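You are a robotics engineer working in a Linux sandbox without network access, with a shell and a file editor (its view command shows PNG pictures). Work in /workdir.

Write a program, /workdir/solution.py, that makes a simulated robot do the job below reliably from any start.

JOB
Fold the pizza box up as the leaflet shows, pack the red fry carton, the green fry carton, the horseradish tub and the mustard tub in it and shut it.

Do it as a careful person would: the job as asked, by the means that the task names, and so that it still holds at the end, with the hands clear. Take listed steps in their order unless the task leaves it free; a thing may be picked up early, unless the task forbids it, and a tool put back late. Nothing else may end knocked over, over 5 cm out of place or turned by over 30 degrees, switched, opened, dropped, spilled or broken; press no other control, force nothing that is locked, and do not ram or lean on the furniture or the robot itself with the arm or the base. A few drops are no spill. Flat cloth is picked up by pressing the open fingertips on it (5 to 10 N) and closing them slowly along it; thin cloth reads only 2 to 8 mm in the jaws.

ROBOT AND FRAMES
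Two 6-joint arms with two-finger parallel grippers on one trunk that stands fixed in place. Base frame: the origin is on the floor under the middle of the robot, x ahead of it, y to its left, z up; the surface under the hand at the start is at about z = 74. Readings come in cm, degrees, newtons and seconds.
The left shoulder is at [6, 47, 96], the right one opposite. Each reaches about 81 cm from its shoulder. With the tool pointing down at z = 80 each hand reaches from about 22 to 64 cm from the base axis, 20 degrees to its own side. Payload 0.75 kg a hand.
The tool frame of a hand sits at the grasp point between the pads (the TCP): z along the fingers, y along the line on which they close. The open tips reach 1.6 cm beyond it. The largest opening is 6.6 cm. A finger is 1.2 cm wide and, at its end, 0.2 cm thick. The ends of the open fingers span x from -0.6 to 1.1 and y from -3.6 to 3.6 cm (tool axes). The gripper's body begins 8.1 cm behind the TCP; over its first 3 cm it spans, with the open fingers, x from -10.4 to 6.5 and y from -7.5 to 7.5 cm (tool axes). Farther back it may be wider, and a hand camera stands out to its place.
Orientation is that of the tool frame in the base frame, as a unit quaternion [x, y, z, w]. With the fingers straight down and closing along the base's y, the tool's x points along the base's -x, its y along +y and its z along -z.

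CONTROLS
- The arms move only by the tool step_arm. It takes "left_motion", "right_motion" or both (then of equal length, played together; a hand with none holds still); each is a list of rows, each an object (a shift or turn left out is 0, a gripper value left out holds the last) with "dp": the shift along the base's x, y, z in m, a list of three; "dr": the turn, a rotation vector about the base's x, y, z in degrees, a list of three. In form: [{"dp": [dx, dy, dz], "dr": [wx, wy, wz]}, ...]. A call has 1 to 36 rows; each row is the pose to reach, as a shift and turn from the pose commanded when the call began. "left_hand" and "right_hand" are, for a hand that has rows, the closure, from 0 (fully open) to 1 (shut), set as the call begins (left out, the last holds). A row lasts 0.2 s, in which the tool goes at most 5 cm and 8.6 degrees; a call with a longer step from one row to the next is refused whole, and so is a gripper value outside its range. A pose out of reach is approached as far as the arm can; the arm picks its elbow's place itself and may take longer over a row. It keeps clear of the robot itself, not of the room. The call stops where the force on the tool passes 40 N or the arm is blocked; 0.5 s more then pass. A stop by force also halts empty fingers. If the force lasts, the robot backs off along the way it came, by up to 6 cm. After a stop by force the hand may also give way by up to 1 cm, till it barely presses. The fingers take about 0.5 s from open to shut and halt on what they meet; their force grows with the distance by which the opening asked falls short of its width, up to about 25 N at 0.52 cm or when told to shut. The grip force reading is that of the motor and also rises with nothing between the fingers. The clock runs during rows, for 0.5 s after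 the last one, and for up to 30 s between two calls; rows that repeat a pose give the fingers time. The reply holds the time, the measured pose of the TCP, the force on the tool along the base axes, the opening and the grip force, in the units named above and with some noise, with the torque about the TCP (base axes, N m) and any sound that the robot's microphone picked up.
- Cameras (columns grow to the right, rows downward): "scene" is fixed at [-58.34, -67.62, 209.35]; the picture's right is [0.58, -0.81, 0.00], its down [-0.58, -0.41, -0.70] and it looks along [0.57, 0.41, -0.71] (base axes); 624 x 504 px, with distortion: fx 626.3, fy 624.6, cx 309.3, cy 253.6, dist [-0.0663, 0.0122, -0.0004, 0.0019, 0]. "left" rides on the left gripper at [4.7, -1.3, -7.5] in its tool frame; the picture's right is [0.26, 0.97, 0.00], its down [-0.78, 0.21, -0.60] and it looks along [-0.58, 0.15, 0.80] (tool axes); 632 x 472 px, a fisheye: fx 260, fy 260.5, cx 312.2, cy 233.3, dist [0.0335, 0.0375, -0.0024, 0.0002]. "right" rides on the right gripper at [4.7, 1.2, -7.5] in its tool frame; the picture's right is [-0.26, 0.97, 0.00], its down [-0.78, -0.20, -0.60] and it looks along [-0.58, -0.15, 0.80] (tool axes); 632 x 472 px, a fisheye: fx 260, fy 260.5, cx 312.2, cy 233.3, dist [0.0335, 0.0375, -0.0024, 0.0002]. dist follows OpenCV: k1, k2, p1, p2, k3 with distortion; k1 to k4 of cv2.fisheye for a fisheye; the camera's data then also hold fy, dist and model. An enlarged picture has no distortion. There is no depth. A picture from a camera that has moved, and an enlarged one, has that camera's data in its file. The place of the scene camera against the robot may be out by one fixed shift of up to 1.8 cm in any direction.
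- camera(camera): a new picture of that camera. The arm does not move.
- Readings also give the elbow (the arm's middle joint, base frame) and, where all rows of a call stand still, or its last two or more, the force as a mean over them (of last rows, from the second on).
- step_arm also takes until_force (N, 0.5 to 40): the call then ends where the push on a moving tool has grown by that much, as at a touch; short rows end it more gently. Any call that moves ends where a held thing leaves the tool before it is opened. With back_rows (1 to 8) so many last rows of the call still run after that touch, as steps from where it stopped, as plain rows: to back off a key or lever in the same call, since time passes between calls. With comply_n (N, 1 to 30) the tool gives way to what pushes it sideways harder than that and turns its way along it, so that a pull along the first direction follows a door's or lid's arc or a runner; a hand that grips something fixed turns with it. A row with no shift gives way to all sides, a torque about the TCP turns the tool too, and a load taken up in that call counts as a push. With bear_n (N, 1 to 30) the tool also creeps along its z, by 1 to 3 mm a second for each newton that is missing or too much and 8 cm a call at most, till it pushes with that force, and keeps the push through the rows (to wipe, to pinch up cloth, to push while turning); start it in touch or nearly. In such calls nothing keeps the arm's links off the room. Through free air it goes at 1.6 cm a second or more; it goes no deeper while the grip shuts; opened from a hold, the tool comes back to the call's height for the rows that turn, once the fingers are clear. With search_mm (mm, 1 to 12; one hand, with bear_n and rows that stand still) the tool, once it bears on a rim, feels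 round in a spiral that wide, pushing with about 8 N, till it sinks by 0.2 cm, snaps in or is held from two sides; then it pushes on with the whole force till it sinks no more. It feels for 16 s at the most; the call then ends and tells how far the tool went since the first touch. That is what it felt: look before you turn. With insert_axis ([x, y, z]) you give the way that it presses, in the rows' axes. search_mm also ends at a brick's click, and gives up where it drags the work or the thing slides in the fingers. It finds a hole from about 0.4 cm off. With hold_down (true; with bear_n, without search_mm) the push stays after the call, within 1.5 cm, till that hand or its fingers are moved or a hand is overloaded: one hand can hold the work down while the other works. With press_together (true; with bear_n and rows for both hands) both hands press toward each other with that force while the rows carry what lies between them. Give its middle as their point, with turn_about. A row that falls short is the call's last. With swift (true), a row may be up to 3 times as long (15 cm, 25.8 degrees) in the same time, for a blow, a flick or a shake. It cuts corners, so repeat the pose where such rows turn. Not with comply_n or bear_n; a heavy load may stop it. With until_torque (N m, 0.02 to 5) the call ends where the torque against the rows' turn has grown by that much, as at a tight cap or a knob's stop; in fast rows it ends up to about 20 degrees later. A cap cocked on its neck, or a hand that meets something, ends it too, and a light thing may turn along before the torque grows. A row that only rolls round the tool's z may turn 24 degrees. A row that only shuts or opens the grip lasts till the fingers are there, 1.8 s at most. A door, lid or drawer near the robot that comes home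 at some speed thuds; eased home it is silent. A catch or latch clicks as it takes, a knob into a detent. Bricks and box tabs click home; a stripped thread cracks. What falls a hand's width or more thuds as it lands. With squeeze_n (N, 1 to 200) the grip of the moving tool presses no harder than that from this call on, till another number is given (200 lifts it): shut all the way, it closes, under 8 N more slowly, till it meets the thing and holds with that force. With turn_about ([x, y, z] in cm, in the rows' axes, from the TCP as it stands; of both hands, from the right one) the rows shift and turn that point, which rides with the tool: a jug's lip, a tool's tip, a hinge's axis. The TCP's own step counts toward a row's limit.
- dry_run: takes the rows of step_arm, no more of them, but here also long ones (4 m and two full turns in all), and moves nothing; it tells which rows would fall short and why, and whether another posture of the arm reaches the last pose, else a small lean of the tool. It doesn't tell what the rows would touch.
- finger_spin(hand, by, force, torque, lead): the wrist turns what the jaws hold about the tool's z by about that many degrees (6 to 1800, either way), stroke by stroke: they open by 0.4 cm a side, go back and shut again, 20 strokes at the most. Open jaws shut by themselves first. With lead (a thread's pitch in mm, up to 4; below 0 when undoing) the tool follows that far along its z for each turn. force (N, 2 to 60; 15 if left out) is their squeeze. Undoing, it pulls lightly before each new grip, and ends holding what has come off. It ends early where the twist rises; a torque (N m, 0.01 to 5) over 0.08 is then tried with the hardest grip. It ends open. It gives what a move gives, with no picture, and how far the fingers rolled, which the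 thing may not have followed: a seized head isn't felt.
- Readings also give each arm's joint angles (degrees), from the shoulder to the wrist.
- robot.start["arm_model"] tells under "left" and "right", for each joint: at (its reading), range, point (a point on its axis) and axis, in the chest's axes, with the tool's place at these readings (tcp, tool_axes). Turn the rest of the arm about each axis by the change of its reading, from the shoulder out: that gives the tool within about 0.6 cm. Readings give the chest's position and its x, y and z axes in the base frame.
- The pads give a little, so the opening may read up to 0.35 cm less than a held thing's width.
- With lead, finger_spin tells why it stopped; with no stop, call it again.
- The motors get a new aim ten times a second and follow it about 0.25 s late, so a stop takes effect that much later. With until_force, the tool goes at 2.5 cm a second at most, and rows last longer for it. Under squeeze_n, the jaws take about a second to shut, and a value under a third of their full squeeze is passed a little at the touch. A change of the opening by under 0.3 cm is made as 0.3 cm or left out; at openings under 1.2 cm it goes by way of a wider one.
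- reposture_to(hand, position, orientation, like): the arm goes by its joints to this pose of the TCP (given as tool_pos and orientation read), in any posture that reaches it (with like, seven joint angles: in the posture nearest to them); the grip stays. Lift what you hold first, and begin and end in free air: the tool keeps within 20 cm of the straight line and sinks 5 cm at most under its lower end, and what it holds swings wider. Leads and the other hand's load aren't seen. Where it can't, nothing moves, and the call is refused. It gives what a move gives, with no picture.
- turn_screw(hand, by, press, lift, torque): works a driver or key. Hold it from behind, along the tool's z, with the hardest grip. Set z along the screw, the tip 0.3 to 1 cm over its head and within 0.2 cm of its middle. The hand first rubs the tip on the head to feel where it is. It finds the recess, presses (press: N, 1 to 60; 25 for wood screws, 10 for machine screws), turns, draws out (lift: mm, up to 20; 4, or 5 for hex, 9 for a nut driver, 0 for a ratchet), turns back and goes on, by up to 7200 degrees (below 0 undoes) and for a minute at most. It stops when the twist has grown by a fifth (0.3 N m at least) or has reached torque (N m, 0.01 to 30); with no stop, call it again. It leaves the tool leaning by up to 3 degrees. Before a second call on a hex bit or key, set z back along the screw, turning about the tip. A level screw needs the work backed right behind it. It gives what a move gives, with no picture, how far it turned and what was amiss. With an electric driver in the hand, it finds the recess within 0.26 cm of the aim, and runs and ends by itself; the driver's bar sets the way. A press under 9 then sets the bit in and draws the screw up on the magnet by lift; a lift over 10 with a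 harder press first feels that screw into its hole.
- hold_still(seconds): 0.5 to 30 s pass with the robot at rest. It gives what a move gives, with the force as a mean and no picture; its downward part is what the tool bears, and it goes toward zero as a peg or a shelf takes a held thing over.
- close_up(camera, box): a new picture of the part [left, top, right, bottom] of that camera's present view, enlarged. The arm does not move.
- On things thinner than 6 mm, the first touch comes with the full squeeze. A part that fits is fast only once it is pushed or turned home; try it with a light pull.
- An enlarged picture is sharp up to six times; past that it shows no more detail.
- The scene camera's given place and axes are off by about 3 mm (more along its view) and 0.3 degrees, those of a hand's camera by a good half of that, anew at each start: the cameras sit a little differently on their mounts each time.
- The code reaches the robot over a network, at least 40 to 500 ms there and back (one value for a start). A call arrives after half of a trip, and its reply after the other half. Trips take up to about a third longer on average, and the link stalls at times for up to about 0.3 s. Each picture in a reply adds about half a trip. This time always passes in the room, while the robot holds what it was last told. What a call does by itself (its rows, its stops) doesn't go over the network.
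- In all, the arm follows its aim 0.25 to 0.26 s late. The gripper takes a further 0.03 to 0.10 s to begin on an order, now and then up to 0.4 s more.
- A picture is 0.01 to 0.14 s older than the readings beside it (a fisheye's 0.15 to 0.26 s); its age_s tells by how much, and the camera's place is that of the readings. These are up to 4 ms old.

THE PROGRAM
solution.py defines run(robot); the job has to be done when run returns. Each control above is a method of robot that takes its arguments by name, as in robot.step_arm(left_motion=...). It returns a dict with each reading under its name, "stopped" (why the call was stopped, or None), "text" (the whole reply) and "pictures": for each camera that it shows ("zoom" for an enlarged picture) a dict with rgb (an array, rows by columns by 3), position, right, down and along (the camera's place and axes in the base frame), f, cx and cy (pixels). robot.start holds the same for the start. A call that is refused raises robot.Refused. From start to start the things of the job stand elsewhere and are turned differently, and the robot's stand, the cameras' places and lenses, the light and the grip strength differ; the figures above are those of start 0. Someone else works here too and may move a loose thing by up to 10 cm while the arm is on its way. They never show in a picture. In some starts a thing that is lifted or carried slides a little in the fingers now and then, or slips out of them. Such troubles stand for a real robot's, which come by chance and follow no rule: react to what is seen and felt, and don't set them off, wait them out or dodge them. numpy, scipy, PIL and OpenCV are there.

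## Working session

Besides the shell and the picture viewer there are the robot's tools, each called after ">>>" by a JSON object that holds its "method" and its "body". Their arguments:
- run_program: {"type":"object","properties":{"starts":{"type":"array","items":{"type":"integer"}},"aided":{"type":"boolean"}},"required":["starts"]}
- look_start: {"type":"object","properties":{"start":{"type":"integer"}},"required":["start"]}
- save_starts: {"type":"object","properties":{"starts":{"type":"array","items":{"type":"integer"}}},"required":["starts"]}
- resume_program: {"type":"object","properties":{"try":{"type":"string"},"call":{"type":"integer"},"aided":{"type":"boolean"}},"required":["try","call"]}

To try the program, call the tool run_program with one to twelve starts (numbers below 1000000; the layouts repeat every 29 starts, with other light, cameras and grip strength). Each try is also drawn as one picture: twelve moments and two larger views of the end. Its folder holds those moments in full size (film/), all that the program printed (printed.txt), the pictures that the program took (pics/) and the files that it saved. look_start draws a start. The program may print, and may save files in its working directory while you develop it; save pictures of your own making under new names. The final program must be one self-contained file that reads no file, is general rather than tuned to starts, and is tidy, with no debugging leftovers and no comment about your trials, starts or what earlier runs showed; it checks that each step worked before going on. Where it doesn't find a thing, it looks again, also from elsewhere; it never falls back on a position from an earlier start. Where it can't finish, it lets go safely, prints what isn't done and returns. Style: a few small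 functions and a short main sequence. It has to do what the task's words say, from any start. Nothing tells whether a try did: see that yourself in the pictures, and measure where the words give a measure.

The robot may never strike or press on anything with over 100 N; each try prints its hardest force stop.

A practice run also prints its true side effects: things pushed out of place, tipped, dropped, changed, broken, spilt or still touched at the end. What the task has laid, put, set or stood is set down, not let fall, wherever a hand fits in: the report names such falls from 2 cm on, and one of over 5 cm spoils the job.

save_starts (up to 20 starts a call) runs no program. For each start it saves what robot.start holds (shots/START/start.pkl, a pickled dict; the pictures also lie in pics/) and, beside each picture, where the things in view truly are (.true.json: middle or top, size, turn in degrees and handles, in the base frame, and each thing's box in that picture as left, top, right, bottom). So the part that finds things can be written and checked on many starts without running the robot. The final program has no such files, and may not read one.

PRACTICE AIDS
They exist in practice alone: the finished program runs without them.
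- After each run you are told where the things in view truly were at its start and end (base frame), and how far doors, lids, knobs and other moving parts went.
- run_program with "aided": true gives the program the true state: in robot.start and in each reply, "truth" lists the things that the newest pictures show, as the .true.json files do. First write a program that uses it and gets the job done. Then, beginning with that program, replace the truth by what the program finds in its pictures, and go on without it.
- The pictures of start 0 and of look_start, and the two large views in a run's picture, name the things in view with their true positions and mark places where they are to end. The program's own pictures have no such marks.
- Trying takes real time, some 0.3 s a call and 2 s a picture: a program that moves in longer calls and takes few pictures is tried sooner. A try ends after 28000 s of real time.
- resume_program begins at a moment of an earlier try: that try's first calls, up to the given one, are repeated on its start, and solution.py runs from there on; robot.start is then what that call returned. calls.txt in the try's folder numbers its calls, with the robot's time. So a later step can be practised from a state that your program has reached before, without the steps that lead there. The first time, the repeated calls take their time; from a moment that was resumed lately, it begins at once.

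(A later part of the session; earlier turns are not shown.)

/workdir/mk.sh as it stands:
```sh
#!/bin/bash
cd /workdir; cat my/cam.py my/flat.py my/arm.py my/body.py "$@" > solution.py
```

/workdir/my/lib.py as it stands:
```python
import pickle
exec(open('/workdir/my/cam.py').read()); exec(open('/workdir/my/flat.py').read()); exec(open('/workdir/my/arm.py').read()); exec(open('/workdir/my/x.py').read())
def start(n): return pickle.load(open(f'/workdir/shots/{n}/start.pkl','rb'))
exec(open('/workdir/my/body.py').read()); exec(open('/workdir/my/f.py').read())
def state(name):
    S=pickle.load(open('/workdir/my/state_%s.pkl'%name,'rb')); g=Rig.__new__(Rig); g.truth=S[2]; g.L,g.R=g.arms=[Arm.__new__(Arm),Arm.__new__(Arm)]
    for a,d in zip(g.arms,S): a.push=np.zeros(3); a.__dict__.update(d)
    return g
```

View /workdir/my/a.png

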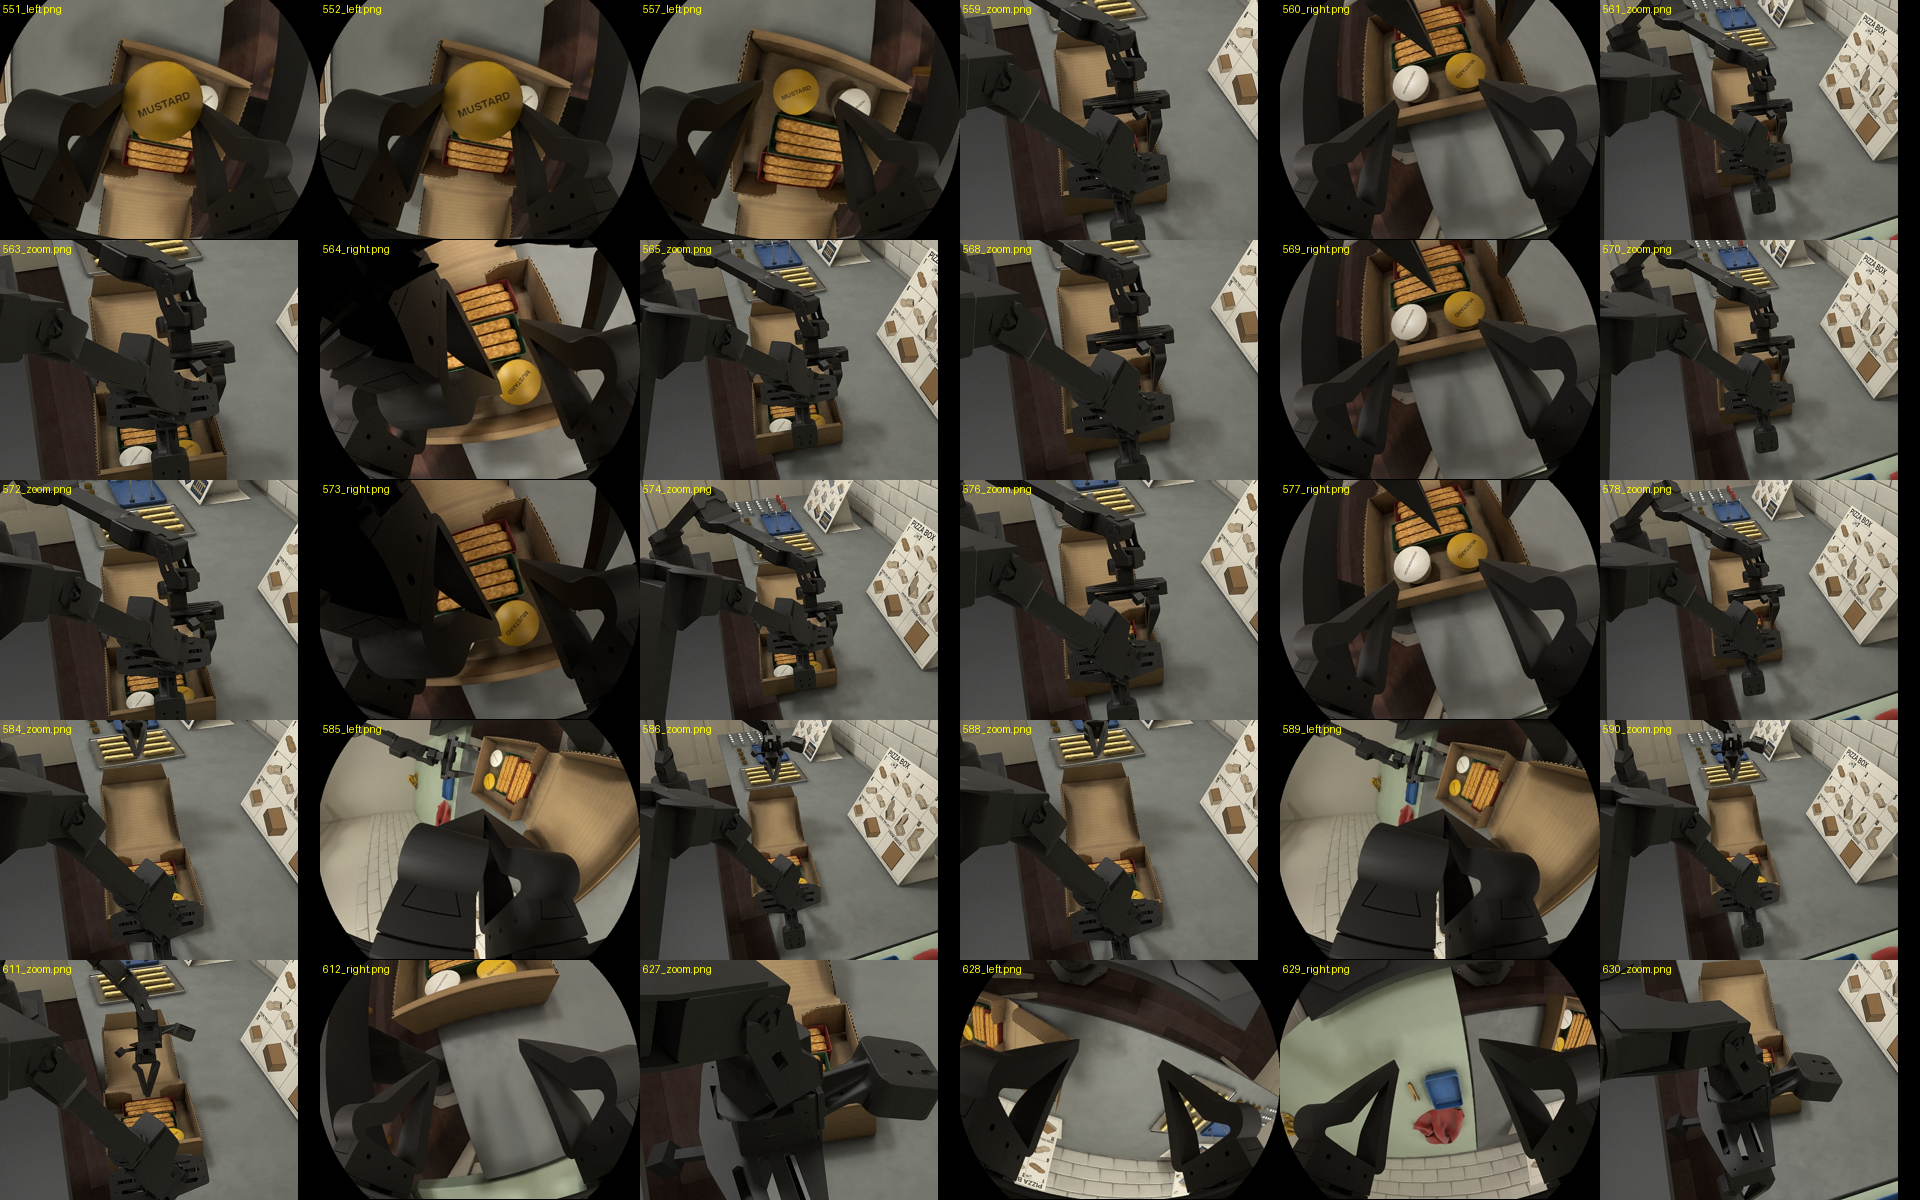

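```bash
cd /workdir/s; cat d_fit.py; cat e_survey.py
```

```text
# ---------------------------------------------------------------- keeping track of the box

ARM_DOUBT = np.array([1, 1, 1, 3, 3, 4, .7, .7, .5, .15, .15, .15, .17, .17, .17])
SCENE_DOUBT = np.array([1, 1, 1, .3, .3, .3])
ANY = 140


class Contour:
    """The box's outline as a view should show it, and the edges that the view does show within reach of it."""

    def __init__(self, box, view, reach):
        points, outward, normals = box.rim()
        origin, ways = view.eye[:3, 3], np.cross(outward, normals)
        across = np.cross(ways, points - origin)
        across *= (np.sign((across * outward).sum(1)) / np.linalg.norm(across, axis=1))[:, None]
        face = np.sign((across * normals).sum(1))[:, None] * CARD / 2
        points = points + face * normals
        free = np.isinf(box.depth(origin, points + 0.3 * across)) & np.isinf(box.depth(origin, points + 0.7 * across))
        pixels = view.pixels(points)
        free &= sampled(view.seen, pixels[None])[0] > 0.9
        self.view, self.index, self.face, pixels = view, np.flatnonzero(free), face[free], pixels[free]
        along, out = (view.pixels(points[free] + 0.01 * way[free]) - pixels for way in (ways, across))
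        normal = along[:, ::-1] * (1, -1) / np.linalg.norm(along, axis=1)[:, None]
        scale = 100 * (normal * out).sum(1)[:, None]
        self.gauge = normal / scale
        offsets = np.linspace(-1, 1, 41)
        lines = pixels[:, None] + (normal * scale)[:, None] * reach * offsets[:, None]
        window = (normal * np.sign(scale) * np.maximum(3, 0.25 * np.abs(scale)))[:, None]
        steps = sum(s * sampled(view.evidence('box'), lines - s * part * window) for s in SIGNS for part in (0.2, 0.5, 1)) / 3
        best = np.arange(len(pixels)), (steps - 0.1 * offsets ** 2).argmax(1)
        self.found, self.edges = steps[best] > 0.9, lines[best]

    def misses(self, rim):
        """How far each edge found lies from the outline."""
        pixels = self.view.pixels(rim[0][self.index] + self.face * rim[2][self.index])
        return ((pixels - self.edges) * self.gauge).sum(1)[self.found]


def fit(rig, views, reaches, place=(0, 0, 0), angles={}, arms=0.0, scene=0.0):
    """Lays the box's outline on its edges in the views by adjusting what is in doubt; gives each view's share that matches."""
    parts = [rig.box.place, list(rig.box.angles.values()), rig.arms[0].error, rig.arms[1].error, rig.scene_error]
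    looking = [arms * ARM_DOUBT * any(view.arm is arm for view in views) for arm in rig.arms]
    doubt = np.r_[place, [angles.get(name, 0) for name in CREASES], looking[0], looking[1], scene * SCENE_DOUBT]
    change, cuts = np.zeros(np.count_nonzero(doubt)), np.cumsum([len(part) for part in parts[:-1]])

    def adjust(change):
        values = np.concatenate(parts)
        values[doubt > 0] += change * doubt[doubt > 0]
        where, folds, rig.arms[0].error, rig.arms[1].error, rig.scene_error = np.split(values, cuts)
        rig.box = Box(where, zip(CREASES, folds))
        for view in views:
            view.aim(rig)
        return rig.box.rim()

    def residuals(change, scale):
        rim = adjust(change)
        misses = np.concatenate([contour.misses(rim) for contour in contours])
        return np.r_[np.sign(misses) * np.sqrt(np.log1p((misses / scale) ** 2)) / 2, change]

    rim = adjust(change)
    for reach in reaches:
        contours = [Contour(rig.box, view, reach) for view in views]
        change = least_squares(residuals, change, args=(reach / 4,), max_nfev=6).x
        rim = adjust(change)
    return np.array([(np.abs(contour.misses(rim)) < 0.2).sum() / (len(contour.index) + 10) for contour in contours])


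def close_view(rig, points, margin):
    """An enlarged scene picture of the given points."""
    eye = nudge(camera_pose(rig.scene), rig.scene_error)
    pixels = project(rig.scene, eye, points)
    margin *= rig.scene['f'] / np.linalg.norm(points.mean(0) - eye[:3, 3])
    size = np.array(rig.scene['rgb'].shape[1::-1])
    corners = np.r_[np.clip(pixels.min(0) - margin, 0, size - 60), np.clip(pixels.max(0) + margin, 60, size)]
    return View(rig, rig.robot.close_up(camera='scene', box=corners.astype(int).tolist())['pictures']['zoom'])


def hand_view(rig, arm):
    return View(rig, rig.look(arm.name), arm)


def cover(box, view):
    """The evidence for card within the box's outline, less that against it, in square centimetres."""
    pixels = view.pixels(box.rim()[0])
    inside = view.covered([pixels[RIM_PANEL == k] for k in range(len(PANELS))])
    pitch = 2 * np.linalg.norm(box.floor[:3, 3] - view.eye[:3, 3]) / view.picture['f']
    return (inside * view.evidence('box')[::2, ::2]).sum() * pitch ** 2


def edges(box, view, moved):
    """How well a view shows the edges of the given panels, leaving out those that fall on other edges."""
    points, outward, normals = box.rim()
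    origin, own = view.eye[:3, 3], np.isin(RIM_PANEL, moved)
    distance = np.linalg.norm(points - origin, axis=1)
    rays = (points - origin) / distance[:, None]
    across = np.cross(np.cross(outward, normals), rays)[own]
    across /= np.linalg.norm(across, axis=1)[:, None]
    lines = view.pixels(points[own, None] + across[:, None] * np.linspace(-0.45, 0.45, 10)[:, None])
    telling = (box.depth(origin, points[own]) > 1 - 0.5 / distance[own]) & (sampled(view.seen, lines).min(1) > 0.9) \
        & (cKDTree(rays[~own]).query(rays[own])[0] * distance[own] > 0.6)
    light = sampled(view.light, lines)
    return (ramp(np.abs(light[:, 3:] - light[:, :-3]).max(1), 0.1, 0.35) - 0.5)[telling].sum()


def scan(rig, views, name, doubt=ANY):
    """Tries a crease at all angles within the doubt; tells whether it was far from where it was thought to be."""
    def score(step):
        box = rig.box.bent({name: thought + step})
        return sum(edges(box, view, moved) + cover(box, view) / 5 for view in views) - min(3, abs(step) / 4)

    thought, lowest = rig.box.angles[name], -45 if 'ear' in name[0] else -5
    frames = zip(rig.box.frames.values(), rig.box.bent({name: thought + 9}).frames.values())
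    moved = [k for k, (A, B) in enumerate(frames) if not np.allclose(A, B)]
    best = max((step for step in range(-doubt, doubt + 1, 4) if lowest < thought + step < 110 or not step), key=score)
    rig.box = rig.box.bent({name: thought + best})
    return abs(best) > 9


def match(rig, views, changed, doubt=1):
    """Fits the box and the hands' errors in their present postures; gives the share of the outline that matches."""
    for view in views:
        if view.arm:
            view.arm.error = view.arm.learnt
    angles = {**dict.fromkeys(('back', 'lid', 'flap'), 3 * (rig.box.angles['back'] > 10)), **dict.fromkeys(changed, 7)}
    shares = fit(rig, views, (2.5 * doubt, 1.5, 0.8, 0.4), doubt * np.array([1, 1, 3]), angles=angles, arms=0.35)
    return (shares.max() + shares[0]) / 2


def seek(rig, views, was, loose):
    """Searches round the place where the box was, in case it has been moved, and tries its loose creases anew."""
    views = [close_view(rig, was.points(), 15), *views[1:]]
    places = (Box(was.place + step, was.angles) for step in product(range(-12, 13, 2), range(-12, 13, 2), (-18, 0, 18)))
    rig.box = max(places, key=lambda box: cover(box, views[0]))
    fit(rig, views[:1], (4, 2), (2, 2, 8))
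    match(rig, views, loose)
    return match(rig, views, [name for name in loose if scan(rig, views, name)])


def track(rig, views, expect, doubt):
    """Fits the box as it is expected to be, and takes another reading of the views only where they bear it out."""
    def rescan():
        return match(rig, views, expect) if any([scan(rig, views, name, doubt) for name in expect]) else share

    def better(attempt, margin):
        box, errors = rig.box, [arm.error for arm in rig.arms]
        found = attempt()
        if found > share + margin:
            return found
        rig.box, (rig.arms[0].error, rig.arms[1].error) = box, errors
        for view in views:
            view.aim(rig)
        return share

    rig.box = was = rig.box.bent(expect)
    share = match(rig, views, expect)
    if doubt:
        share = better(rescan, -0.02)
    if share < 0.63:
        loose = [name for name in ('front', 'top', 'inner', 'back', 'lid', 'flap') if name in expect or 10 < was.angles[name] < 80]
        share = better(lambda: seek(rig, views, was, loose), 0.07)
    return share


def observe(rig, expect={}, eyes=(), doubt=ANY):
    """Looks at the box after its creases were to go to the expected angles, which they may miss by the doubt."""
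    views = [close_view(rig, np.r_[rig.box.points(), rig.box.bent(expect).points()], 5)] + [hand_view(rig, arm) for arm in eyes]
    track(rig, views, expect, doubt)
    return rig.box


# ---------------------------------------------------------------- finding everything

LEAFLET = np.array([(x - 1.5, y, min(2.2 * x, 4.5 * (20 - x))) for x in np.arange(0, 20, 0.8) for y in range(-21, 22, 2)])


def find_blank(rig, views):
    """Searches for the flat blank either way round and keeps the one whose outline the views bear out."""
    image, outlines, found = plan_view(views, 'box', grid()), [np.array(panel[3]) for panel in PANELS.values()], []
    for first in (-90, 90):
        rig.box, rig.scene_error, rig.arms[0].error, rig.arms[1].error = (
            Box(search(image, grid(), outlines, range(first, first + 180, 6))[1]), np.zeros(6), np.zeros(15), np.zeros(15))
        share = fit(rig, views, (4, 3, 2, 1.2, 0.7, 0.4), (3, 3, 6), arms=1, scene=1).mean()
        found.append((share, rig.box, rig.scene_error, rig.arms[0].error, rig.arms[1].error))
    share, rig.box, rig.scene_error, rig.arms[0].error, rig.arms[1].error = max(found, key=lambda entry: entry[0])
    return share > 0.6


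def calibrate(rig, views):
    """Looks at the blank from several postures, to learn how arms and cameras differ from their readings."""
    x, y = min(rig.box.place[0] - 6, 38), carry(rig.box.floor, 8 * Y)[1]
    for ahead, aside, up, tilt, yaw in ((0, 17, 12, 0, 65), (1, 15, 10, 30, 0), (3, 18, 11, 0, 100)):
        for arm in rig.arms:
            axes = turn(arm.sign * np.array([tilt, 0, yaw])) @ np.diag([-1.0, 1, -1])
            across = np.clip(y + 2 - arm.sign * aside - arm.shoulder[1], -43, 43)
            travel(rig, arm, pose((x + ahead, arm.shoulder[1] + across, TABLE + up), axes))
            rig.wait(0.5)
            views.append(hand_view(rig, arm))
    views += overview(rig)
    views.append(close_view(rig, rig.box.points(), 3))
    return fit(rig, views, (2, 1.2, 0.7, 0.4, 0.3), (1, 1, 2), arms=1, scene=1)


def overview(rig, lookout=(27, 38)):
    """Views of the whole table, with the hands out of the way."""
    for arm in rig.arms:
        park(rig, arm, *lookout)
    halves = [close_view(rig, grid((52, 25 * s), (25, 25), 10).reshape(-1, 3), 12) for s in SIGNS]
    return halves + [hand_view(rig, arm) for arm in rig.arms]


def find(rig, name, views, *area):
    """Notes where a thing is, if the views show it in the given area."""
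    kind, was = KINDS[name], rig.items.get(name, np.eye(4))
    score, (x, y, yaw) = spot(views, name, grid(*area, height=kind.height))
    found = score > kind.score * (1 if len(views) == 1 else 1.27)
    if found:
        yaw0 = np.degrees(np.arctan2(was[1, 0], was[0, 0]))
        inside = np.abs(carry(inv(rig.box.floor), (x, y, TABLE))[:2]).max() < 9
        rig.items[name] = standing(x, y, yaw0 + ((yaw - yaw0 + 90) % 180 - 90) * (kind is CARTON), CARD * inside)
    say('find', name, round(score, 2), np.array([x, y, yaw]))
    return found


def find_anywhere(rig, name):
    for lookout in ((27, 38), (40, 45), (38, 18)):
        if find(rig, name, overview(rig, lookout)):
            return
    raise Failed(f'the {name} is not to be seen')


def locate(rig, name, arm):
    """Looks for a thing from the hand that is over it, and further afield if it is not there."""
    views, middle = [hand_view(rig, arm)], rig.items[name][:2, 3]
    if not find(rig, name, views, middle, (10, 10), 0.2):
        views.append(close_view(rig, rig.items[name][None, :3, 3], 20))
        if not find(rig, name, views, middle, (20, 20), 0.4):
            find_anywhere(rig, name)


def chart(rig, views):
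    """Notes the table's near edge, and all else that stands about as points to keep clear of."""
    points = grid(step=1)
    table, pale = (plan_view(views, name, points) for name in ('table', 'pale'))
    blank, things = (cKDTree(known[:, :2]).query(points[..., :2])[0] for known in (rig.box.points(), clutter(rig)))
    unknown = (blank > 1.5) & (things > 3.5)
    rows = np.array([row[35:-15][clear[35:-15]].mean() for row, clear in zip(table[:30], unknown)])
    rig.edge = points[np.argmax(rows[4:] + rows[3:-1] - rows[1:-3] - rows[:-4]) + 2, 0, 0] - 0.5
    taken = (cv2.blur(table, (3, 3)) < -0.5) & unknown & (points[..., 0] > rig.edge + 2)
    foot, behind = np.array(both([(1.5, -21), (1.5, 21)])), (points[..., 0] > 50) & (np.abs(points[..., 1]) < 30)
    leaflet = carry(standing(*search(pale, points, [foot], range(-24, 25, 2), behind)[1]), LEAFLET)
    rig.fixed = np.r_[leaflet, points[taken & (cv2.blur(pale, (3, 3)) < 0.3)][::2] + 3 * Z]
    rig.barred = np.r_[leaflet, points[taken | (points[..., 0] < rig.edge + 1)]][:, :2]


def survey(rig):
    views = [View(rig, rig.scene)] + [View(rig, rig.robot.start['pictures'][arm.name], arm) for arm in rig.arms]
    for _ in range(3):
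        if find_blank(rig, views):
            shares = calibrate(rig, views)
            say('shares', shares, [a.error for a in rig.arms], rig.scene_error, rig.box.place)
            if np.median(shares) > 0.6:
                break
        views = overview(rig)
    else:
        raise Failed('the flat box is not to be seen')
    for arm in rig.arms:
        arm.learnt = arm.error
    for name in KINDS:
        if not find(rig, name, views):
            find_anywhere(rig, name)
    chart(rig, views)
```

```bash
cd /workdir/s; cat e_move.py; cat mk.sh; cat g_pack.py
```

```text
# ---------------------------------------------------------------- choosing postures and getting there

PLATFORM = np.array([16.8, 86])  # x of its front and z of its top, with the margin that the robot keeps
MAST = np.array([(8, 0, z) for z in range(84, 140, 3)], float)


def clutter(rig, skip=None):
    return np.concatenate([rig.fixed] + [carry(T, TOPS[name]) for name, T in rig.items.items() if name != skip])


def around(rig, skip=None):
    return np.r_[rig.box.points() if rig.box else np.zeros((0, 3)), clutter(rig, skip)]


def room(rig, arm, q, things, width=None, first=0, alone=False):
    """The least distance of the arm's spheres, from the given one on, to table, things and the other arm."""
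    own = arm.spheres(q, width)
    part = own[first:]
    platform = np.hypot(*np.maximum(part[:, :3:2] - arm.error[6:9:2] - PLATFORM, 0).T)
    least = (np.min([part[:, 2] - TABLE, platform, cdist(part[:, :3], np.r_[things, MAST]).min(1)], 0) - part[:, 3]).min()
    if alone:
        return least
    other = rig.other(arm).spheres()
    return min(least, (cdist(own[:, :3], other[:, :3]) - own[:, 3:] - other[:, 3]).min() - 1)


def trial(arm, poses, margin=5):
    """The joint readings at a row of poses, or None where the arm cannot follow it with that margin to its joints' limits."""
    readings = [arm.solve(poses[0], margin=margin)]
    for A, B in zip(poses, poses[1:]):
        q, d = readings[-1], gap(A, B)
        n = 1 + int(max(np.linalg.norm(d[:3]) / 15, np.linalg.norm(d[3:]) / 9))
        for k in range(1, n + 1):
            if q is not None:
                last, q = q, arm.solve(nudge(A, d * k / n), q, margin)
                if q is not None and np.abs(q - last).max() > 45:
                    return None
        readings.append(q)
    return None if readings[-1] is None else np.array(readings)


def choose(rig, arm, options, poses, things, cost=lambda *option: 0, alone=False, margin=5):
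    """The option whose poses are in the arm's reach, with room around the hand, and at the least cost."""
    found, options = [], list(options)
    for option in options:
        readings = trial(arm, poses(*option), margin)
        if readings is not None:
            stretch = max(0, 50 - readings[:, 2].min()) / 10 + max(0, 25 - np.abs(readings[:, 4]).min()) / 5 \
                + max(0, np.abs(readings[:, 5]).max() - 145) / 8
            found.append((cost(*option) + stretch + np.abs(readings[0] - arm.goal).max() / 200, option, readings))
    best = None
    for price, option, readings in sorted(found, key=lambda entry: entry[0]):
        if best is None or price < best[0]:
            least = min(room(rig, arm, q, things, OPEN, FINGERS, alone) for q in readings)
            price += 3 * max(0, 2 - least)
            if least > 0 and (best is None or price < best[0]):
                best = price, option
    if best:
        return best[1]
    if margin > 2:
        return choose(rig, arm, options, poses, things, cost, alone, 2)
    raise Failed('no posture reaches the work')


def least_tilt(rig, arm, most, poses, things):
    """The way round and the sideways tilt for a hand that works across a crease."""
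    return choose(rig, arm, product(SIGNS, range(-most, most + 1, 10)), poses, things, lambda flip, tilt: abs(tilt) / 10)


def joint_path(arm, stops):
    path = []
    for a, b in zip(stops, stops[1:]):
        marks = [arm.tool(a + (b - a) * share) for share in np.linspace(0, 1, 7)]
        steps = np.array([gap(A, B) for A, B in zip(marks, marks[1:])])
        n = int(np.ceil(6 * max(np.linalg.norm(steps[:, :3], axis=1).max() / 3.5, np.linalg.norm(steps[:, 3:], axis=1).max() / 7.2, 0.01)))
        path += [a + (b - a) * k / n for k in range(1, n + 1)]
    return path


def travel(rig, arm, T, grip=None):
    """Goes through free air to T, lifting or drawing in on the way as far as is needed."""
    if arm.adrift:
        rig.resume(arm)
    here, there = arm.tool(arm.goal), arm.solve(T)
    if there is None:
        raise Failed(f'the {arm.name} arm cannot reach {T[:3, 3].round()}')
    width, things = max(arm.width, grip or 0), around(rig)
    wanted = min(2.5, room(rig, arm, arm.goal, things, width), room(rig, arm, there, things, width)) - 0.3
    best = None
    for up, over, inward in sorted(product((0, 4, 9, 16), (0, 4, 9, 16), (0, 10, 20)), key=sum):
        stops = [arm.solve(shifted(A, Z * lift + inward * unit((arm.shoulder - A[:3, 3]) * (1, 1, 0))), near)
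                 for A, lift, near in ((here, up, arm.goal), (T, over, there))]
        if all(q is not None for q in stops):
            path = joint_path(arm, [arm.goal, *stops, there])
            least = min(room(rig, arm, q, things, width) for q in path)
            if best is None or least > best[0]:
                best = least, path
            if least > wanted:
                break
    if best is None or best[0] < min(0, wanted):
        raise Failed(f'the {arm.name} arm has no free way')
    if not rig.play({arm: [(q, np.zeros(3)) for q in best[1]]}, {arm: grip} if width == grip else {}):
        raise Failed(f'the {arm.name} arm was stopped on its way')
    if grip is not None and grip < width:
        rig.move(arm, [T], grip=grip)


def approach(rig, arm, hover, grip, look=None, far=np.inf):
    """Goes to a pose over the work, looks at the work from there and corrects the pose, unless it proves too far off.
    Play in a joint can make full corrections swing to and fro, so the later ones are halved."""
    for share in (1, 1, 0.5, 0.5, 0.3):
        travel(rig, arm, hover(), grip)
        if np.linalg.norm(gap(arm.tool(arm.goal), arm.tool())[:3]) > 2.5:
            raise Failed(f'the {arm.name} hand is caught')
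        error = arm.error
        if look:
            look()
        else:
            observe(rig, eyes=[arm])
        arm.error = error + share * (arm.error - error)
        off = np.linalg.norm(gap(arm.tool(arm.goal), hover())[:3])
        if off > far:
            return False
        if off < 1:
            rig.settle(arm, hover())
            return True
    raise Failed('the work does not stay in its place')


def lift_off(rig, *arms):
    rig.play({arm: arm.plan([shifted(arm.tool(), height * Z) for height in (0.3, 3)]) for arm in arms})


def park(rig, arm, ahead=27, aside=38):
    T = pose((ahead, -aside * arm.sign, TABLE + 22), np.diag([-1.0, 1, -1]))
    if np.linalg.norm(gap(arm.tool(arm.goal), T)) > 5:
        travel(rig, arm, T, OPEN)


def withdraw(rig):
    """Opens both hands, draws them back from what they touch and parks them."""
    rig.held = None
    for arm in rig.arms:
        T = arm.tool()
        for shift in (3 * Z - 5 * T[:3, 2], 3 * Z, -3 * T[:3, 2]):
            with suppress(Failed, rig.robot.Refused):
                rig.move(arm, [T, T, T, shifted(T, shift)], speed=1.5, grip=OPEN, squeeze_n=200)
                break
    for arm in 2 * rig.arms:
        with suppress(Failed, rig.robot.Refused):
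            park(rig, arm)


#!/bin/bash
cd /workdir/s; cat a_geo.py b_arm.py c_box.py d_cam.py d_fit.py e_move.py e_survey.py f_fold.py g_pack.py h_main.py i_run.py dev.py "$@" > ../solution.py; python3 -m py_compile ../solution.py
# ---------------------------------------------------------------- moving the things

REACH = 57


def reach(arm, T):
    return np.linalg.norm((T[:3, 3] - arm.shoulder)[:2])


def nearer(rig, T):
    return min(rig.arms, key=lambda arm: reach(arm, T))


def handy(rig, name):
    """Whether a thing can be taken from above, being neither too far off nor too near the robot's platform."""
    T = rig.items[name]
    return reach(nearer(rig, T), T) < REACH and T[0, 3] > KINDS[name].nearest


def gripping(T, spin, lean, flip):
    return T @ leaning(0.45 * Z, spin, lean, flip)


def carrying(rig, arm, name, A, B):
    """The lowest way from the grip A to over the grip B that keeps the load and the hand clear of everything."""
    def apart(tree, poses, margin):
        return all(tree.query(carry(T, load))[0].min() > margin for T in poses)

    things, load = around(rig, name), carry(inv(A) @ rig.items[name], np.r_[TOPS[name], TOPS[name] * (1, 1, 0)])
    tree, card = cKDTree(things), cKDTree(rig.box.points())
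    for height, part, bulge, share in product(np.arange(3, 24, 2.5), (0.75, 0.5), (0, 5, -5, 9), (0.5, 0.2, 0.8)):
        up = shifted(A, height * Z)
        middle = nudge(up, gap(A, B) * (part, part, 0, share, share, share) + (bulge, 0, 0, 0, 0, 0))
        stops = [shifted(A, 3 * Z), up, middle, shifted(B, min(height, 10) * Z)]
        way = [nudge(P, gap(P, Q) * k / 7) for P, Q in zip(stops, stops[1:]) for k in range(8)]
        if apart(card, way[:8], 0.5) and apart(tree, way[7:], 1.8):
            readings = [arm.solve(T) for T in way]
            if all(q is not None for q in readings) and all(room(rig, arm, q, things) > 0 for q in readings[7:]):
                return stops
    raise Failed(f'there is no free way for the {name}')


def slipped(rig, arm, name, grasp):
    """How far a thing has slid sideways in the fingers from the given frame in the tool."""
    middle = carry(arm.tool() @ grasp, KINDS[name].height * Z)
    score, place = spot([hand_view(rig, arm)], name, grid(middle[:2], (9, 9), 0.15, middle[2] - TABLE))
    slip, across = np.r_[place[:2] - middle[:2], 0], unit(np.cross(arm.tool()[:3, 1], Z))
    say('slipped', name, round(score, 2), slip, slip @ across)
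    return across * (slip @ across) * (score > 0.6 and 0.5 < abs(slip @ across) < 2.5)


def set_down(rig, arm, T):
    rig.move(arm, [shifted(T, 1.5 * Z), (T, -Z)], speed=1.2, rest=2)
    return arm.tool()[2, 3] < T[2, 3] + 1.8


def deliver(rig, arm, name, way, start, end):
    """Carries what was taken at the grip start to the grip end, or back if it does not go down there; tells whether it arrived."""
    with suppress(Failed, rig.robot.Refused):
        if rig.move(arm, way, speed=2, spin=5, rest=1) and arm.width > 2:
            tell(rig, 'over', arm.width)
            rig.settle(arm, way[-1])
            if np.linalg.norm(end[:3, 3] - rig.box.floor[:3, 3]) < 9:
                observe(rig, eyes=[arm])
            end = shifted(end, -slipped(rig, arm, name, inv(start) @ rig.items[name]))
            rig.settle(arm, shifted(end, (way[-1][2, 3] - end[2, 3]) * Z))
            if set_down(rig, arm, end):
                return arm.width > 2
    if arm.width > 2:
        nearest = np.argmin([np.linalg.norm(gap(T, arm.tool())[:3]) for T in way])
        rig.move(arm, way[nearest::-1], speed=2, spin=5)
        set_down(rig, arm, start)
    return False


def transfer(rig, name, goal):
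    """Takes a thing from above and sets it down at the frame goal."""
    kind, arm, things = KINDS[name], nearer(rig, rig.items[name]), around(rig, name)

    def ends(spin, end, lean, flip):
        return gripping(rig.items[name], spin, lean, flip), gripping(goal, end, lean, flip)

    def poses(*option):
        A, B = ends(*option)
        return [A, shifted(A, 8 * Z), shifted(B, 8 * Z), B]

    def cost(spin, end, lean, flip):
        A, B = ends(spin, end, lean, flip)
        return lean / 15 + abs(gap(A, B)[5]) / 300 + 2 * max(0, 2 - cdist(carry(A, [(0.3, 3.8, 1), (0.3, -3.8, 1)]), things).min())

    park(rig, rig.other(arm))
    option = choose(rig, arm, product(kind.turns, (0, 180), (0, 10, 20, 30), SIGNS), poses, things, cost)
    if not approach(rig, arm, lambda: shifted(ends(*option)[0], 5 * Z), OPEN, lambda: locate(rig, name, arm), 3):
        return
    start, end = ends(*option)
    way = carrying(rig, arm, name, start, end)
    say('transfer', name, option, way[2][:3, 3])
    rig.move(arm, [shifted(start, 2.5 * Z), start], speed=1.2, rest=1)
    rig.move(arm, [start], grip=0, squeeze_n=10, rest=6)
    tell(rig, 'gripped', arm.width)
    if abs(arm.width - kind.width + 0.2) < 0.5 and deliver(rig, arm, name, way, start, end):
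        rig.items[name] = goal
    T = arm.tool(arm.goal)
    rig.move(arm, [T, T, T, T, shifted(T, 7 * Z)], grip=kind.width + 0.8, squeeze_n=200, speed=1.5)
    locate(rig, name, arm)
    tell(rig, 'set down')


def work_area(rig):
    """Points on the table that the blank on its way to be folded and the fingers at its ends will take up."""
    flat, goal = Box((0, 0, 0)).points() - TABLE * Z, standing(*station(rig, 'walls'))
    swept = [carry(nudge(rig.box.floor, gap(rig.box.floor, goal) * share), flat) for share in np.linspace(0, 1, 7)]
    return np.concatenate([*swept, carry(goal, np.r_[filled(both([(3, -25), (3, -20)])), filled(both([(3, 36), (3, 41.5)]))])])[:, :2]


def open_lid(rig):
    """The points on the table that the lid will overhang once the box stands ready for packing."""
    lid = Box(station(rig, 'packing'), {'back': 34, 'flap': 63, ('wing', 1): 95, ('wing', -1): 95}).points()
    return lid[lid[:, 2] > TABLE + 7, :2]


def covered(rig, name):
    """Whether the open lid will be in the way of taking a thing."""
    T, lid = rig.items[name], open_lid(rig)
    return cdist(T[None, :2, 3], lid).min() < 7.8 or cdist(carry(T, TOPS[name])[:, :2], lid).min() < 1.2


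def free_spot(rig, name, area, sliding):
    """The best place for a thing on its side of the table, near and easy to take it from, and whether that is clear of the area."""
    T, lid = rig.items[name], open_lid(rig)
    things, needed = cKDTree(np.r_[clutter(rig, name)[:, :2], rig.barred]), cKDTree(np.r_[area, lid])
    shifts = np.array(list(product(range(-30, 36), range(-50, 51))))
    places = T[:2, 3] + shifts
    distance = np.linalg.norm(places - nearer(rig, T).shoulder[:2], axis=1)
    ease = np.min([cdist(places, lid).min(1) - 8.3, REACH - 0.5 - distance, distance - 21, places[:, 0] - KINDS[name].nearest - 0.8,
                   60 - np.abs(places[:, 1]), things.query(places)[0] - 2.5], 0)
    shifts, ease, found = shifts[ease > 0], ease[ease > 0], []
    for yaw in (0,) if sliding or KINDS[name] is TUB else range(-90, 90, 10):
        turned = pose(T[:3, 3], turn(Z * yaw) @ T[:3, :3])
        apart, clear = (tree.query(carry(turned, TOPS[name])[:, :2] + shifts[:, None])[0].min(1) for tree in (things, needed))
        margins = np.minimum(ease, 2.5) / 2 + np.minimum(np.minimum(apart, clear), 2.75)
        price = np.linalg.norm(shifts, axis=1) / 12 + abs(yaw) / 200 - margins + 10 * (clear < 1.1) + 20 * (apart < 0.75)
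        found.append((price.min(), shifted(turned, (*shifts[price.argmin()], 0))))
    price, goal = min(found, key=lambda entry: entry[0])
    return goal, price < 5


def draw_in(rig, name, area):
    """Slides a thing some way towards a free spot by pressing on its top; at full stretch it comes straight in, by its near part."""
    kind, T, arm = KINDS[name], rig.items[name], nearer(rig, rig.items[name])
    inward, distance = unit((arm.shoulder - T[:3, 3]) * (1, 1, 0)), reach(arm, T)
    step = 4 * inward if distance > 72.5 else gap(T, free_spot(rig, name, area, True)[0])[:3]
    goal = shifted(T, step * min(1, (7 if distance > 69 else 12) / np.linalg.norm(step)))
    middle = kind.height * Z + inward @ T[:3, :3] * np.clip(distance - 73, 0, kind.width / 2 - 1)
    spots = [middle + x * X for x in ((0, 3, -3) if kind is CARTON else (0,))]
    say('room', name, rig.items[name][:2, 3], goal[:2, 3])
    if slide(rig, {arm: spots}, lambda: rig.items[name], goal, 2.5, 3, lambda: locate(rig, name, arm)):
        rig.items[name] = goal
        locate(rig, name, arm)


def make_room(rig, name, area):
    """Carries a thing to a free spot, or for want of one to where the other hand can take it. What is not handy is slid in stages."""
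    arm = nearer(rig, rig.items[name])
    if handy(rig, name):
        goal, free = free_spot(rig, name, area, False)
        if not free and rig.box.angles['back'] < 10:
            goal = standing(max(28, rig.edge + 5), 1.5 * arm.sign, 0, CARD)
        say('room', name, rig.items[name][:2, 3], goal[:2, 3])
        return transfer(rig, name, goal)
    park(rig, rig.other(arm))
    for _ in range(5):
        if not handy(rig, name):
            draw_in(rig, name, area)


def clear_away(rig, name):
    """Sees to it that a thing is not in the way of the folding, nor under the open lid."""
    def clear():
        return cdist(carry(rig.items[name], TOPS[name])[:, :2], area).min() > 0.7 and not covered(rig, name)

    area = work_area(rig)
    for _ in range(2):
        if not clear():
            make_room(rig, name, area)
    return clear()


def shove(rig, name, to):
    """Pushes a carton along the box's floor till its middle is at y = to."""
    start = carry(inv(rig.box.floor), rig.items[name][:3, 3])

    def at(lean, flip, y, height=1.0):
        return rig.box.floor @ leaning(np.array([start[0], y - 3.3, height]), 270, lean, flip)

    arm = rig.front
    park(rig, rig.other(arm))
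    option = choose(rig, arm, product((10, 15, 5, 20), SIGNS), lambda *o: [at(*o, start[1] - 1, 7), at(*o, start[1] - 1), at(*o, to)],
                    around(rig), lambda lean, flip: abs(lean - 10) / 10)
    say('shove', option)
    approach(rig, arm, lambda: at(*option, start[1] - 1, 5), OPEN)
    rig.move(arm, [at(*option, start[1] - 1), at(*option, to)], speed=0.8, rest=2)
    rig.move(arm, [at(*option, to - 0.7), at(*option, to - 0.7, 7)], speed=1.5)
    rig.items[name] = shifted(rig.items[name], along_axes(rig.box.floor, Y * (to - start[1])))
    observe(rig, eyes=[arm])
    locate(rig, name, arm)
    tell(rig, 'shoved')


BERTHS = {  # name: (x, y, yaw) where it is set down in the box, and the y at which it is to end
    'red fry carton': (0, 3.5, 0, 6.3), 'green fry carton': (0, -0.9, 0, 0.9),
    'horseradish tub': (-3.7, -4.9, 90, -4.9), 'mustard tub': (3.7, -4.9, 90, -4.9)}


def pack(rig, name):
    """Sets a thing in the box and pushes it home."""
    x, y, yaw, home = BERTHS[name]

    def off():
        T = inv(rig.box.floor) @ rig.items[name]
        return np.r_[T[:2, 3] - (x, home), T[1, 0] * (KINDS[name] is CARTON)]

    if KINDS[name] is TUB or np.any(np.abs(off()) > (2.2, 4, 0.4)):
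        inside = rig.items[name][2, 3] > TABLE
        if not inside and (covered(rig, name) or not handy(rig, name)):
            rig.station = station(rig, 'lid' if covered(rig, name) else 'packing')
            drag(rig)
            make_room(rig, name, np.r_[rig.box.points(), Box(station(rig, 'packing'), rig.box.angles).points()][:, :2])
        rig.station = station(rig, 'packing')
        drag(rig)
        transfer(rig, name, rig.box.floor @ pose((x, y, CARD), turn(Z * yaw)))
    if KINDS[name] is TUB:
        return np.all(np.abs(off()) < (2.2, 1.2, 1))
    if np.all(np.abs(off()) < (2.2, 4, 0.4)) and (off()[1] < -0.5 or abs(off()[2]) > 0.15):
        shove(rig, name, home)
    return np.all(np.abs(off()) < (2.2, 4, 0.15)) and off()[1] > -0.9
```

```bash
cd /workdir/s; cat dev.py; cat lib.py; ls
```

```text
import pickle, os, time
np.set_printoptions(precision=2,suppress=True,linewidth=200)
NAMES={'front':'front wall','top':'wall top','inner':'inner wall','back':'back wall','lid':'lid','flap':'lid flap'}
for _s,_w in ((1,'right'),(-1,'left')):
    NAMES['side',_s]=_w+' side'; NAMES['wing',_s]=_w+' lid wing'; NAMES['front ear',_s]=_w+' front ear'; NAMES['back ear',_s]=_w+' back ear'
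SHORT={k:(k if isinstance(k,str) else {'side':'S','wing':'W','front ear':'FE','back ear':'BE'}[k[0]]+'+-'[k[1]<0]) for k in NAMES}
TRUST=False
def say(*a):
    with open('res.txt','a') as f: print(*a,file=f)
class Spy:
    def __init__(s,robot,truth=None,n=0):
        s.r=robot; s.start=robot.start; s.Refused=robot.Refused; s.truth=truth or {}; s.n=n; s.k=0; s.see(robot.start)
    def see(s,r):
        s.fresh={t['name'].replace('pizza box ',''):t for t in r.get('truth',[])}; s.truth.update(s.fresh)
        for k,p in r.get('pictures',{}).items(): p['file']='%03d_%s'%(s.n*(r is not s.start),k); p['k']=s.k; s.k+=r is not s.start
        if 'clock' in r: s.clock=r['clock']
        if r.get('stopped'): say('STOP',r['stopped'][:110])
        for l in r.get('text','').split('\n'):
            if any(w in l for w in ('sound','click','thud','heard','short','crack')): say('TEXT',l[:200])
        return r
    def __getattr__(s,k):
        def f(**kw):
            s.n+=1; return s.see(getattr(s.r,k)(**kw))
        return f
def truebox(rig):
    t=rig.robot.truth; b=t['pizza box']
    return Box((*b['centre'][:2],b['yaw']),{k:t[v]['now'] for k,v in NAMES.items() if v in t})
def trueitem(rig,name):
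    t=rig.robot.truth[name]; was=rig.items.get(name,np.eye(4)); y0=np.degrees(np.arctan2(was[1,0],was[0,0]))
    return standing(*t['centre'][:2],y0+((t['yaw']-y0)%180-90)*(KINDS[name] is CARTON),t['foot_top_z'][0]-TABLE)
_was={}
def tell(rig,tag,*more):
    if 'pizza box' not in rig.robot.truth: return say(f"[{rig.robot.n} {rig.robot.clock:.0f}s]",tag,*more)
    b=rig.robot.truth['pizza box']; a=truebox(rig).angles
    say(f"[{rig.robot.n} {rig.robot.clock:.0f}s]",tag,*more,'|',*b['centre'],b['yaw'],b['tilt'] or '',*[f"{SHORT[k]}={v:.0f}" for k,v in a.items() if abs(v-_was.get(k,0))>1.5]); _was.update({k:v for k,v in a.items() if abs(v-_was.get(k,0))>1.5})
def tip(arm,H,off=0): return carry(inv(H),carry(arm.tool(),(0.27,off,1.6)))
def state(rig):
    d={k:v for k,v in rig.__dict__.items() if k not in ('robot','arms','box','greys','held','scene','front')}
    d['items']=dict(d['items'])
    return dict(front=rig.front and rig.front.name,rig=d,arms=[dict(a.__dict__) for a in rig.arms],box=rig.box and (rig.box.place,rig.box.angles),greys={k and k.name:v for k,v in rig.greys.items()},
        held=rig.held and (rig.held[0].name,*rig.held[1:]),scene={**rig.scene,'rgb':rig.scene['rgb'].shape},truth=dict(rig.robot.truth),n=rig.robot.n)
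def restore(S,robot=None):
    rig=Rig.__new__(Rig); rig.tried=[]; rig.__dict__.update(S['rig']); rig.items=dict(rig.items); rig.robot=robot; rig.arms=[Arm.__new__(Arm),Arm.__new__(Arm)]
    for a,d in zip(rig.arms,S['arms']): a.__dict__.update(d)
    by={None:None,**{a.name:a for a in rig.arms}}
    rig.box=S['box'] and Box(*S['box']); rig.greys={by[k]:v for k,v in S['greys'].items()}; rig.held=S['held'] and (by[S['held'][0]],*S['held'][1:])
    rig.front=by[S.get('front')]
    rig.scene={**S['scene'],'rgb':np.zeros(S['scene']['rgb'],np.uint8)}
    return rig
def record(rig,kind,views=(),**k):
    with open('rec.pkl','ab') as f: pickle.dump(dict(kind=kind,views=[v.meta for v in views],**k),f)
def save(rig,tag):
    record(rig,'state',tag=tag,state=state(rig))
def records(run):
    out=[]
    with open(f'/workdir/runs/{run}/rec.pkl','rb') as f:
        while f.peek(1): out.append(pickle.load(f))
    return out
def load(robot,run,n):
    S=[r['state'] for r in records(run) if r['kind'] in ('state','track') and r['state']['n']==n][-1]
    rig=restore(S,Spy(robot,S['truth'],n))
    if 'left_tool_pos' in robot.start: rig.note(robot.start)
    return rig
_view=View.__init__
def _init(s,rig,picture,arm=None):
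    _view(s,rig,picture,arm); s.meta=dict(picture={k:v for k,v in picture.items() if k!='rgb'},arm=arm and arm.name,arms=[(a.q.copy(),a.width) for a in rig.arms])
View.__init__=_init
_track,_find,_fit,_chart,_ensure=track,find,fit,chart,ensure
def aided(rig): return rig.robot is not None and 'pizza box' in rig.robot.truth
def traced(e):
    import traceback; return [(x.name,x.lineno) for x in traceback.extract_tb(e.__traceback__)][1:]
def track(rig,views,expect,sure):
    S=state(rig)
    if aided(rig): rig.wait(0.5)
    fresh=dict(rig.robot.fresh); record(rig,'track',views,state=S,expect=expect,sure=sure,truth=fresh)
    share=_track(rig,views,expect,sure); box=rig.box
    if 'pizza box' in fresh:
        t=truebox(rig); d=box.place-t.place; d[2]=(d[2]+180)%360-180
        bad=[f"{SHORT[k]} {v:.0f}/{t.angles[k]:.0f}" for k,v in box.angles.items() if NAMES[k] in fresh and abs(v-t.angles[k])>(7 if k in expect or k in ('back','lid') else 14)]
        if bad or np.abs(d/(.4,.4,1.5)).max()>1 or share<.7: say('  seen off',rig.robot.n,d,'%.2f'%share,*bad)
    elif expect or share<.7: say('  seen',box.place,'%.2f'%share,*[f"{SHORT[k]}={box.angles[k]:.0f}" for k in expect])
def find(rig,name,views,*area):
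    S=state(rig); ok=_find(rig,name,views,*area)
    if aided(rig) and len(views)<6: rig.wait(0.5)
    record(rig,'find',views,state=S,name=name,area=area,truth=dict(rig.robot.truth),fresh=name in rig.robot.fresh)
    if aided(rig) and name in rig.robot.truth:
        T=trueitem(rig,name); t=rig.robot.truth[name]
        say('   true',t['centre'],t['tilt'] or '','in box',carry(inv(truebox(rig).floor),T[:3,3]),'off',gap(T,rig.items[name])[[0,1,5]] if ok else None,'' if name in rig.robot.fresh else 'stale')
        if TRUST: rig.items[name]=T; return True
    return ok
def chart(rig,views):
    record(rig,'chart',views,state=state(rig)); rig.edge=20; _chart(rig,views)
def ensure(rig,step,*a):
    save(rig,step.__name__); say('--',rig.robot.n,step.__name__,a[-1]); _ensure(rig,step,*a)
_note=Rig.note
def _logged(rig,reply):
    _note(rig,reply)
    if isinstance(rig.robot,Spy):
        with open('log.txt','a') as f: print(rig.robot.n,reply.get('clock'),*[f"{a.name[0]} {a.tool()[:3,3]} e{gap(a.tool(a.goal),a.tool()).round(1)} F{a.force.round()} w{a.width} |" for a in rig.arms],reply.get('stopped') or '',file=f)
    return reply
Rig.note=_logged
def finish(robot,run,n,first):
    rig=load(robot,run,n)
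    for step in steps(rig)[first:]: ensure(rig,*step)
    withdraw(rig)
def peek(rig,arm):
    p=close_view(rig,rig.box.points(),8).picture; rig.look(arm.name); rig.wait(0.5); tell(rig,'peek',p['k'],arm.force.round())
main=job=run
def run(robot):
    try: main(Spy(robot))
    except Exception as e:
        import traceback; say('ERROR',repr(e)[:200],[(x.name,x.lineno) for x in traceback.extract_tb(e.__traceback__)][1:])
import pickle,time,json,glob,sys,re
for f in ('a_geo','b_arm','c_box','d_cam','d_fit','e_move','e_survey','f_fold','g_pack','h_main','i_run','dev'): exec(compile(open(f'/workdir/s/{f}.py').read(),f,'exec'))
say=lambda *a: None
def start(n): return pickle.load(open(f'/workdir/shots/{n}/start.pkl','rb'))
def things(n):
    T={}
    for f in glob.glob(f'/workdir/shots/{n}/pics/*.true.json'):
        for t in json.load(open(f))['things']: T[t['name']]=t
    return T
_files={}
def picfile(run,p):
    if run not in _files: _files[run]=[(f,json.load(open(f))) for f in sorted(glob.glob(f'/workdir/runs/{run}/pics/*.json'),key=lambda f:int(f.split('/')[-1].split('_')[0])) if 'true' not in f]
    n,cam=p['file'].split('_'); n=int(n)
    if n==0: return f'/workdir/runs/{run}/pics/000_{cam}.png'
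    return [f for f,j in _files[run] if not f.split('/')[-1].startswith('000')][p['k']][:-4]+'png'
def revive(run,r):
    rig=restore(r['state']); keep=[(a.q,a.width) for a in rig.arms]; V=[]
    for m in r['views']:
        for a,(q,w) in zip(rig.arms,m['arms']): a.q,a.width=q,w
        V.append(View(rig,{**m['picture'],'rgb':cv2.imread(picfile(run,m['picture']))[...,::-1]},{None:None,**{a.name:a for a in rig.arms}}[m['arm']]))
    for a,(q,w) in zip(rig.arms,keep): a.q,a.width=q,w
    return rig,V
def draw(rig,v,reach=.4,size=(400,300)):
    im=v.picture['rgb'][...,::-1].copy(); c=Contour(rig.box,v,reach); rim=rig.box.rim()
    for p,f in zip(v.pixels(rim[0][c.index]+c.face*rim[2][c.index]),c.found): cv2.circle(im,tuple(p.astype(int).tolist()),2,(0,255,0) if f else (0,0,255),-1)
    return cv2.resize(im,size,interpolation=cv2.INTER_AREA)
def show(ims,cols):
    ims=[im if im.ndim==3 else cv2.cvtColor(np.clip((im+1)*127,0,255).astype(np.uint8),cv2.COLOR_GRAY2BGR) for im in ims]
    ims=[cv2.resize(im,ims[0].shape[1::-1]) for im in ims]; ims+=[ims[0]*0]*(-len(ims)%cols)
    cv2.imwrite('/workdir/my/a.png',np.vstack([np.hstack(ims[k:k+cols]) for k in range(0,len(ims),cols)]))
a.png
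a_geo.py
all.sh
b_arm.py
c_box.py
d_cam.py
d_fit.py
dev.py
e_move.py
e_survey.py
ed.py
ev.py
f_fold.py
fake.py
fd.py
feas.py
final.py
g_pack.py
h_main.py
i_run.py
last.sh
lib.py
mk.sh
off.py
old1
old2
pk.py
plan.py
reg.py
res.sh
st
t.py
t10.py
t11.py
t2.py
t3.py
t4.py
t5.py
t6.py
t7.py
t8.py
t9.py
tr.py
x1.py
x2.py
x3.py
x4.py
x5.py
```

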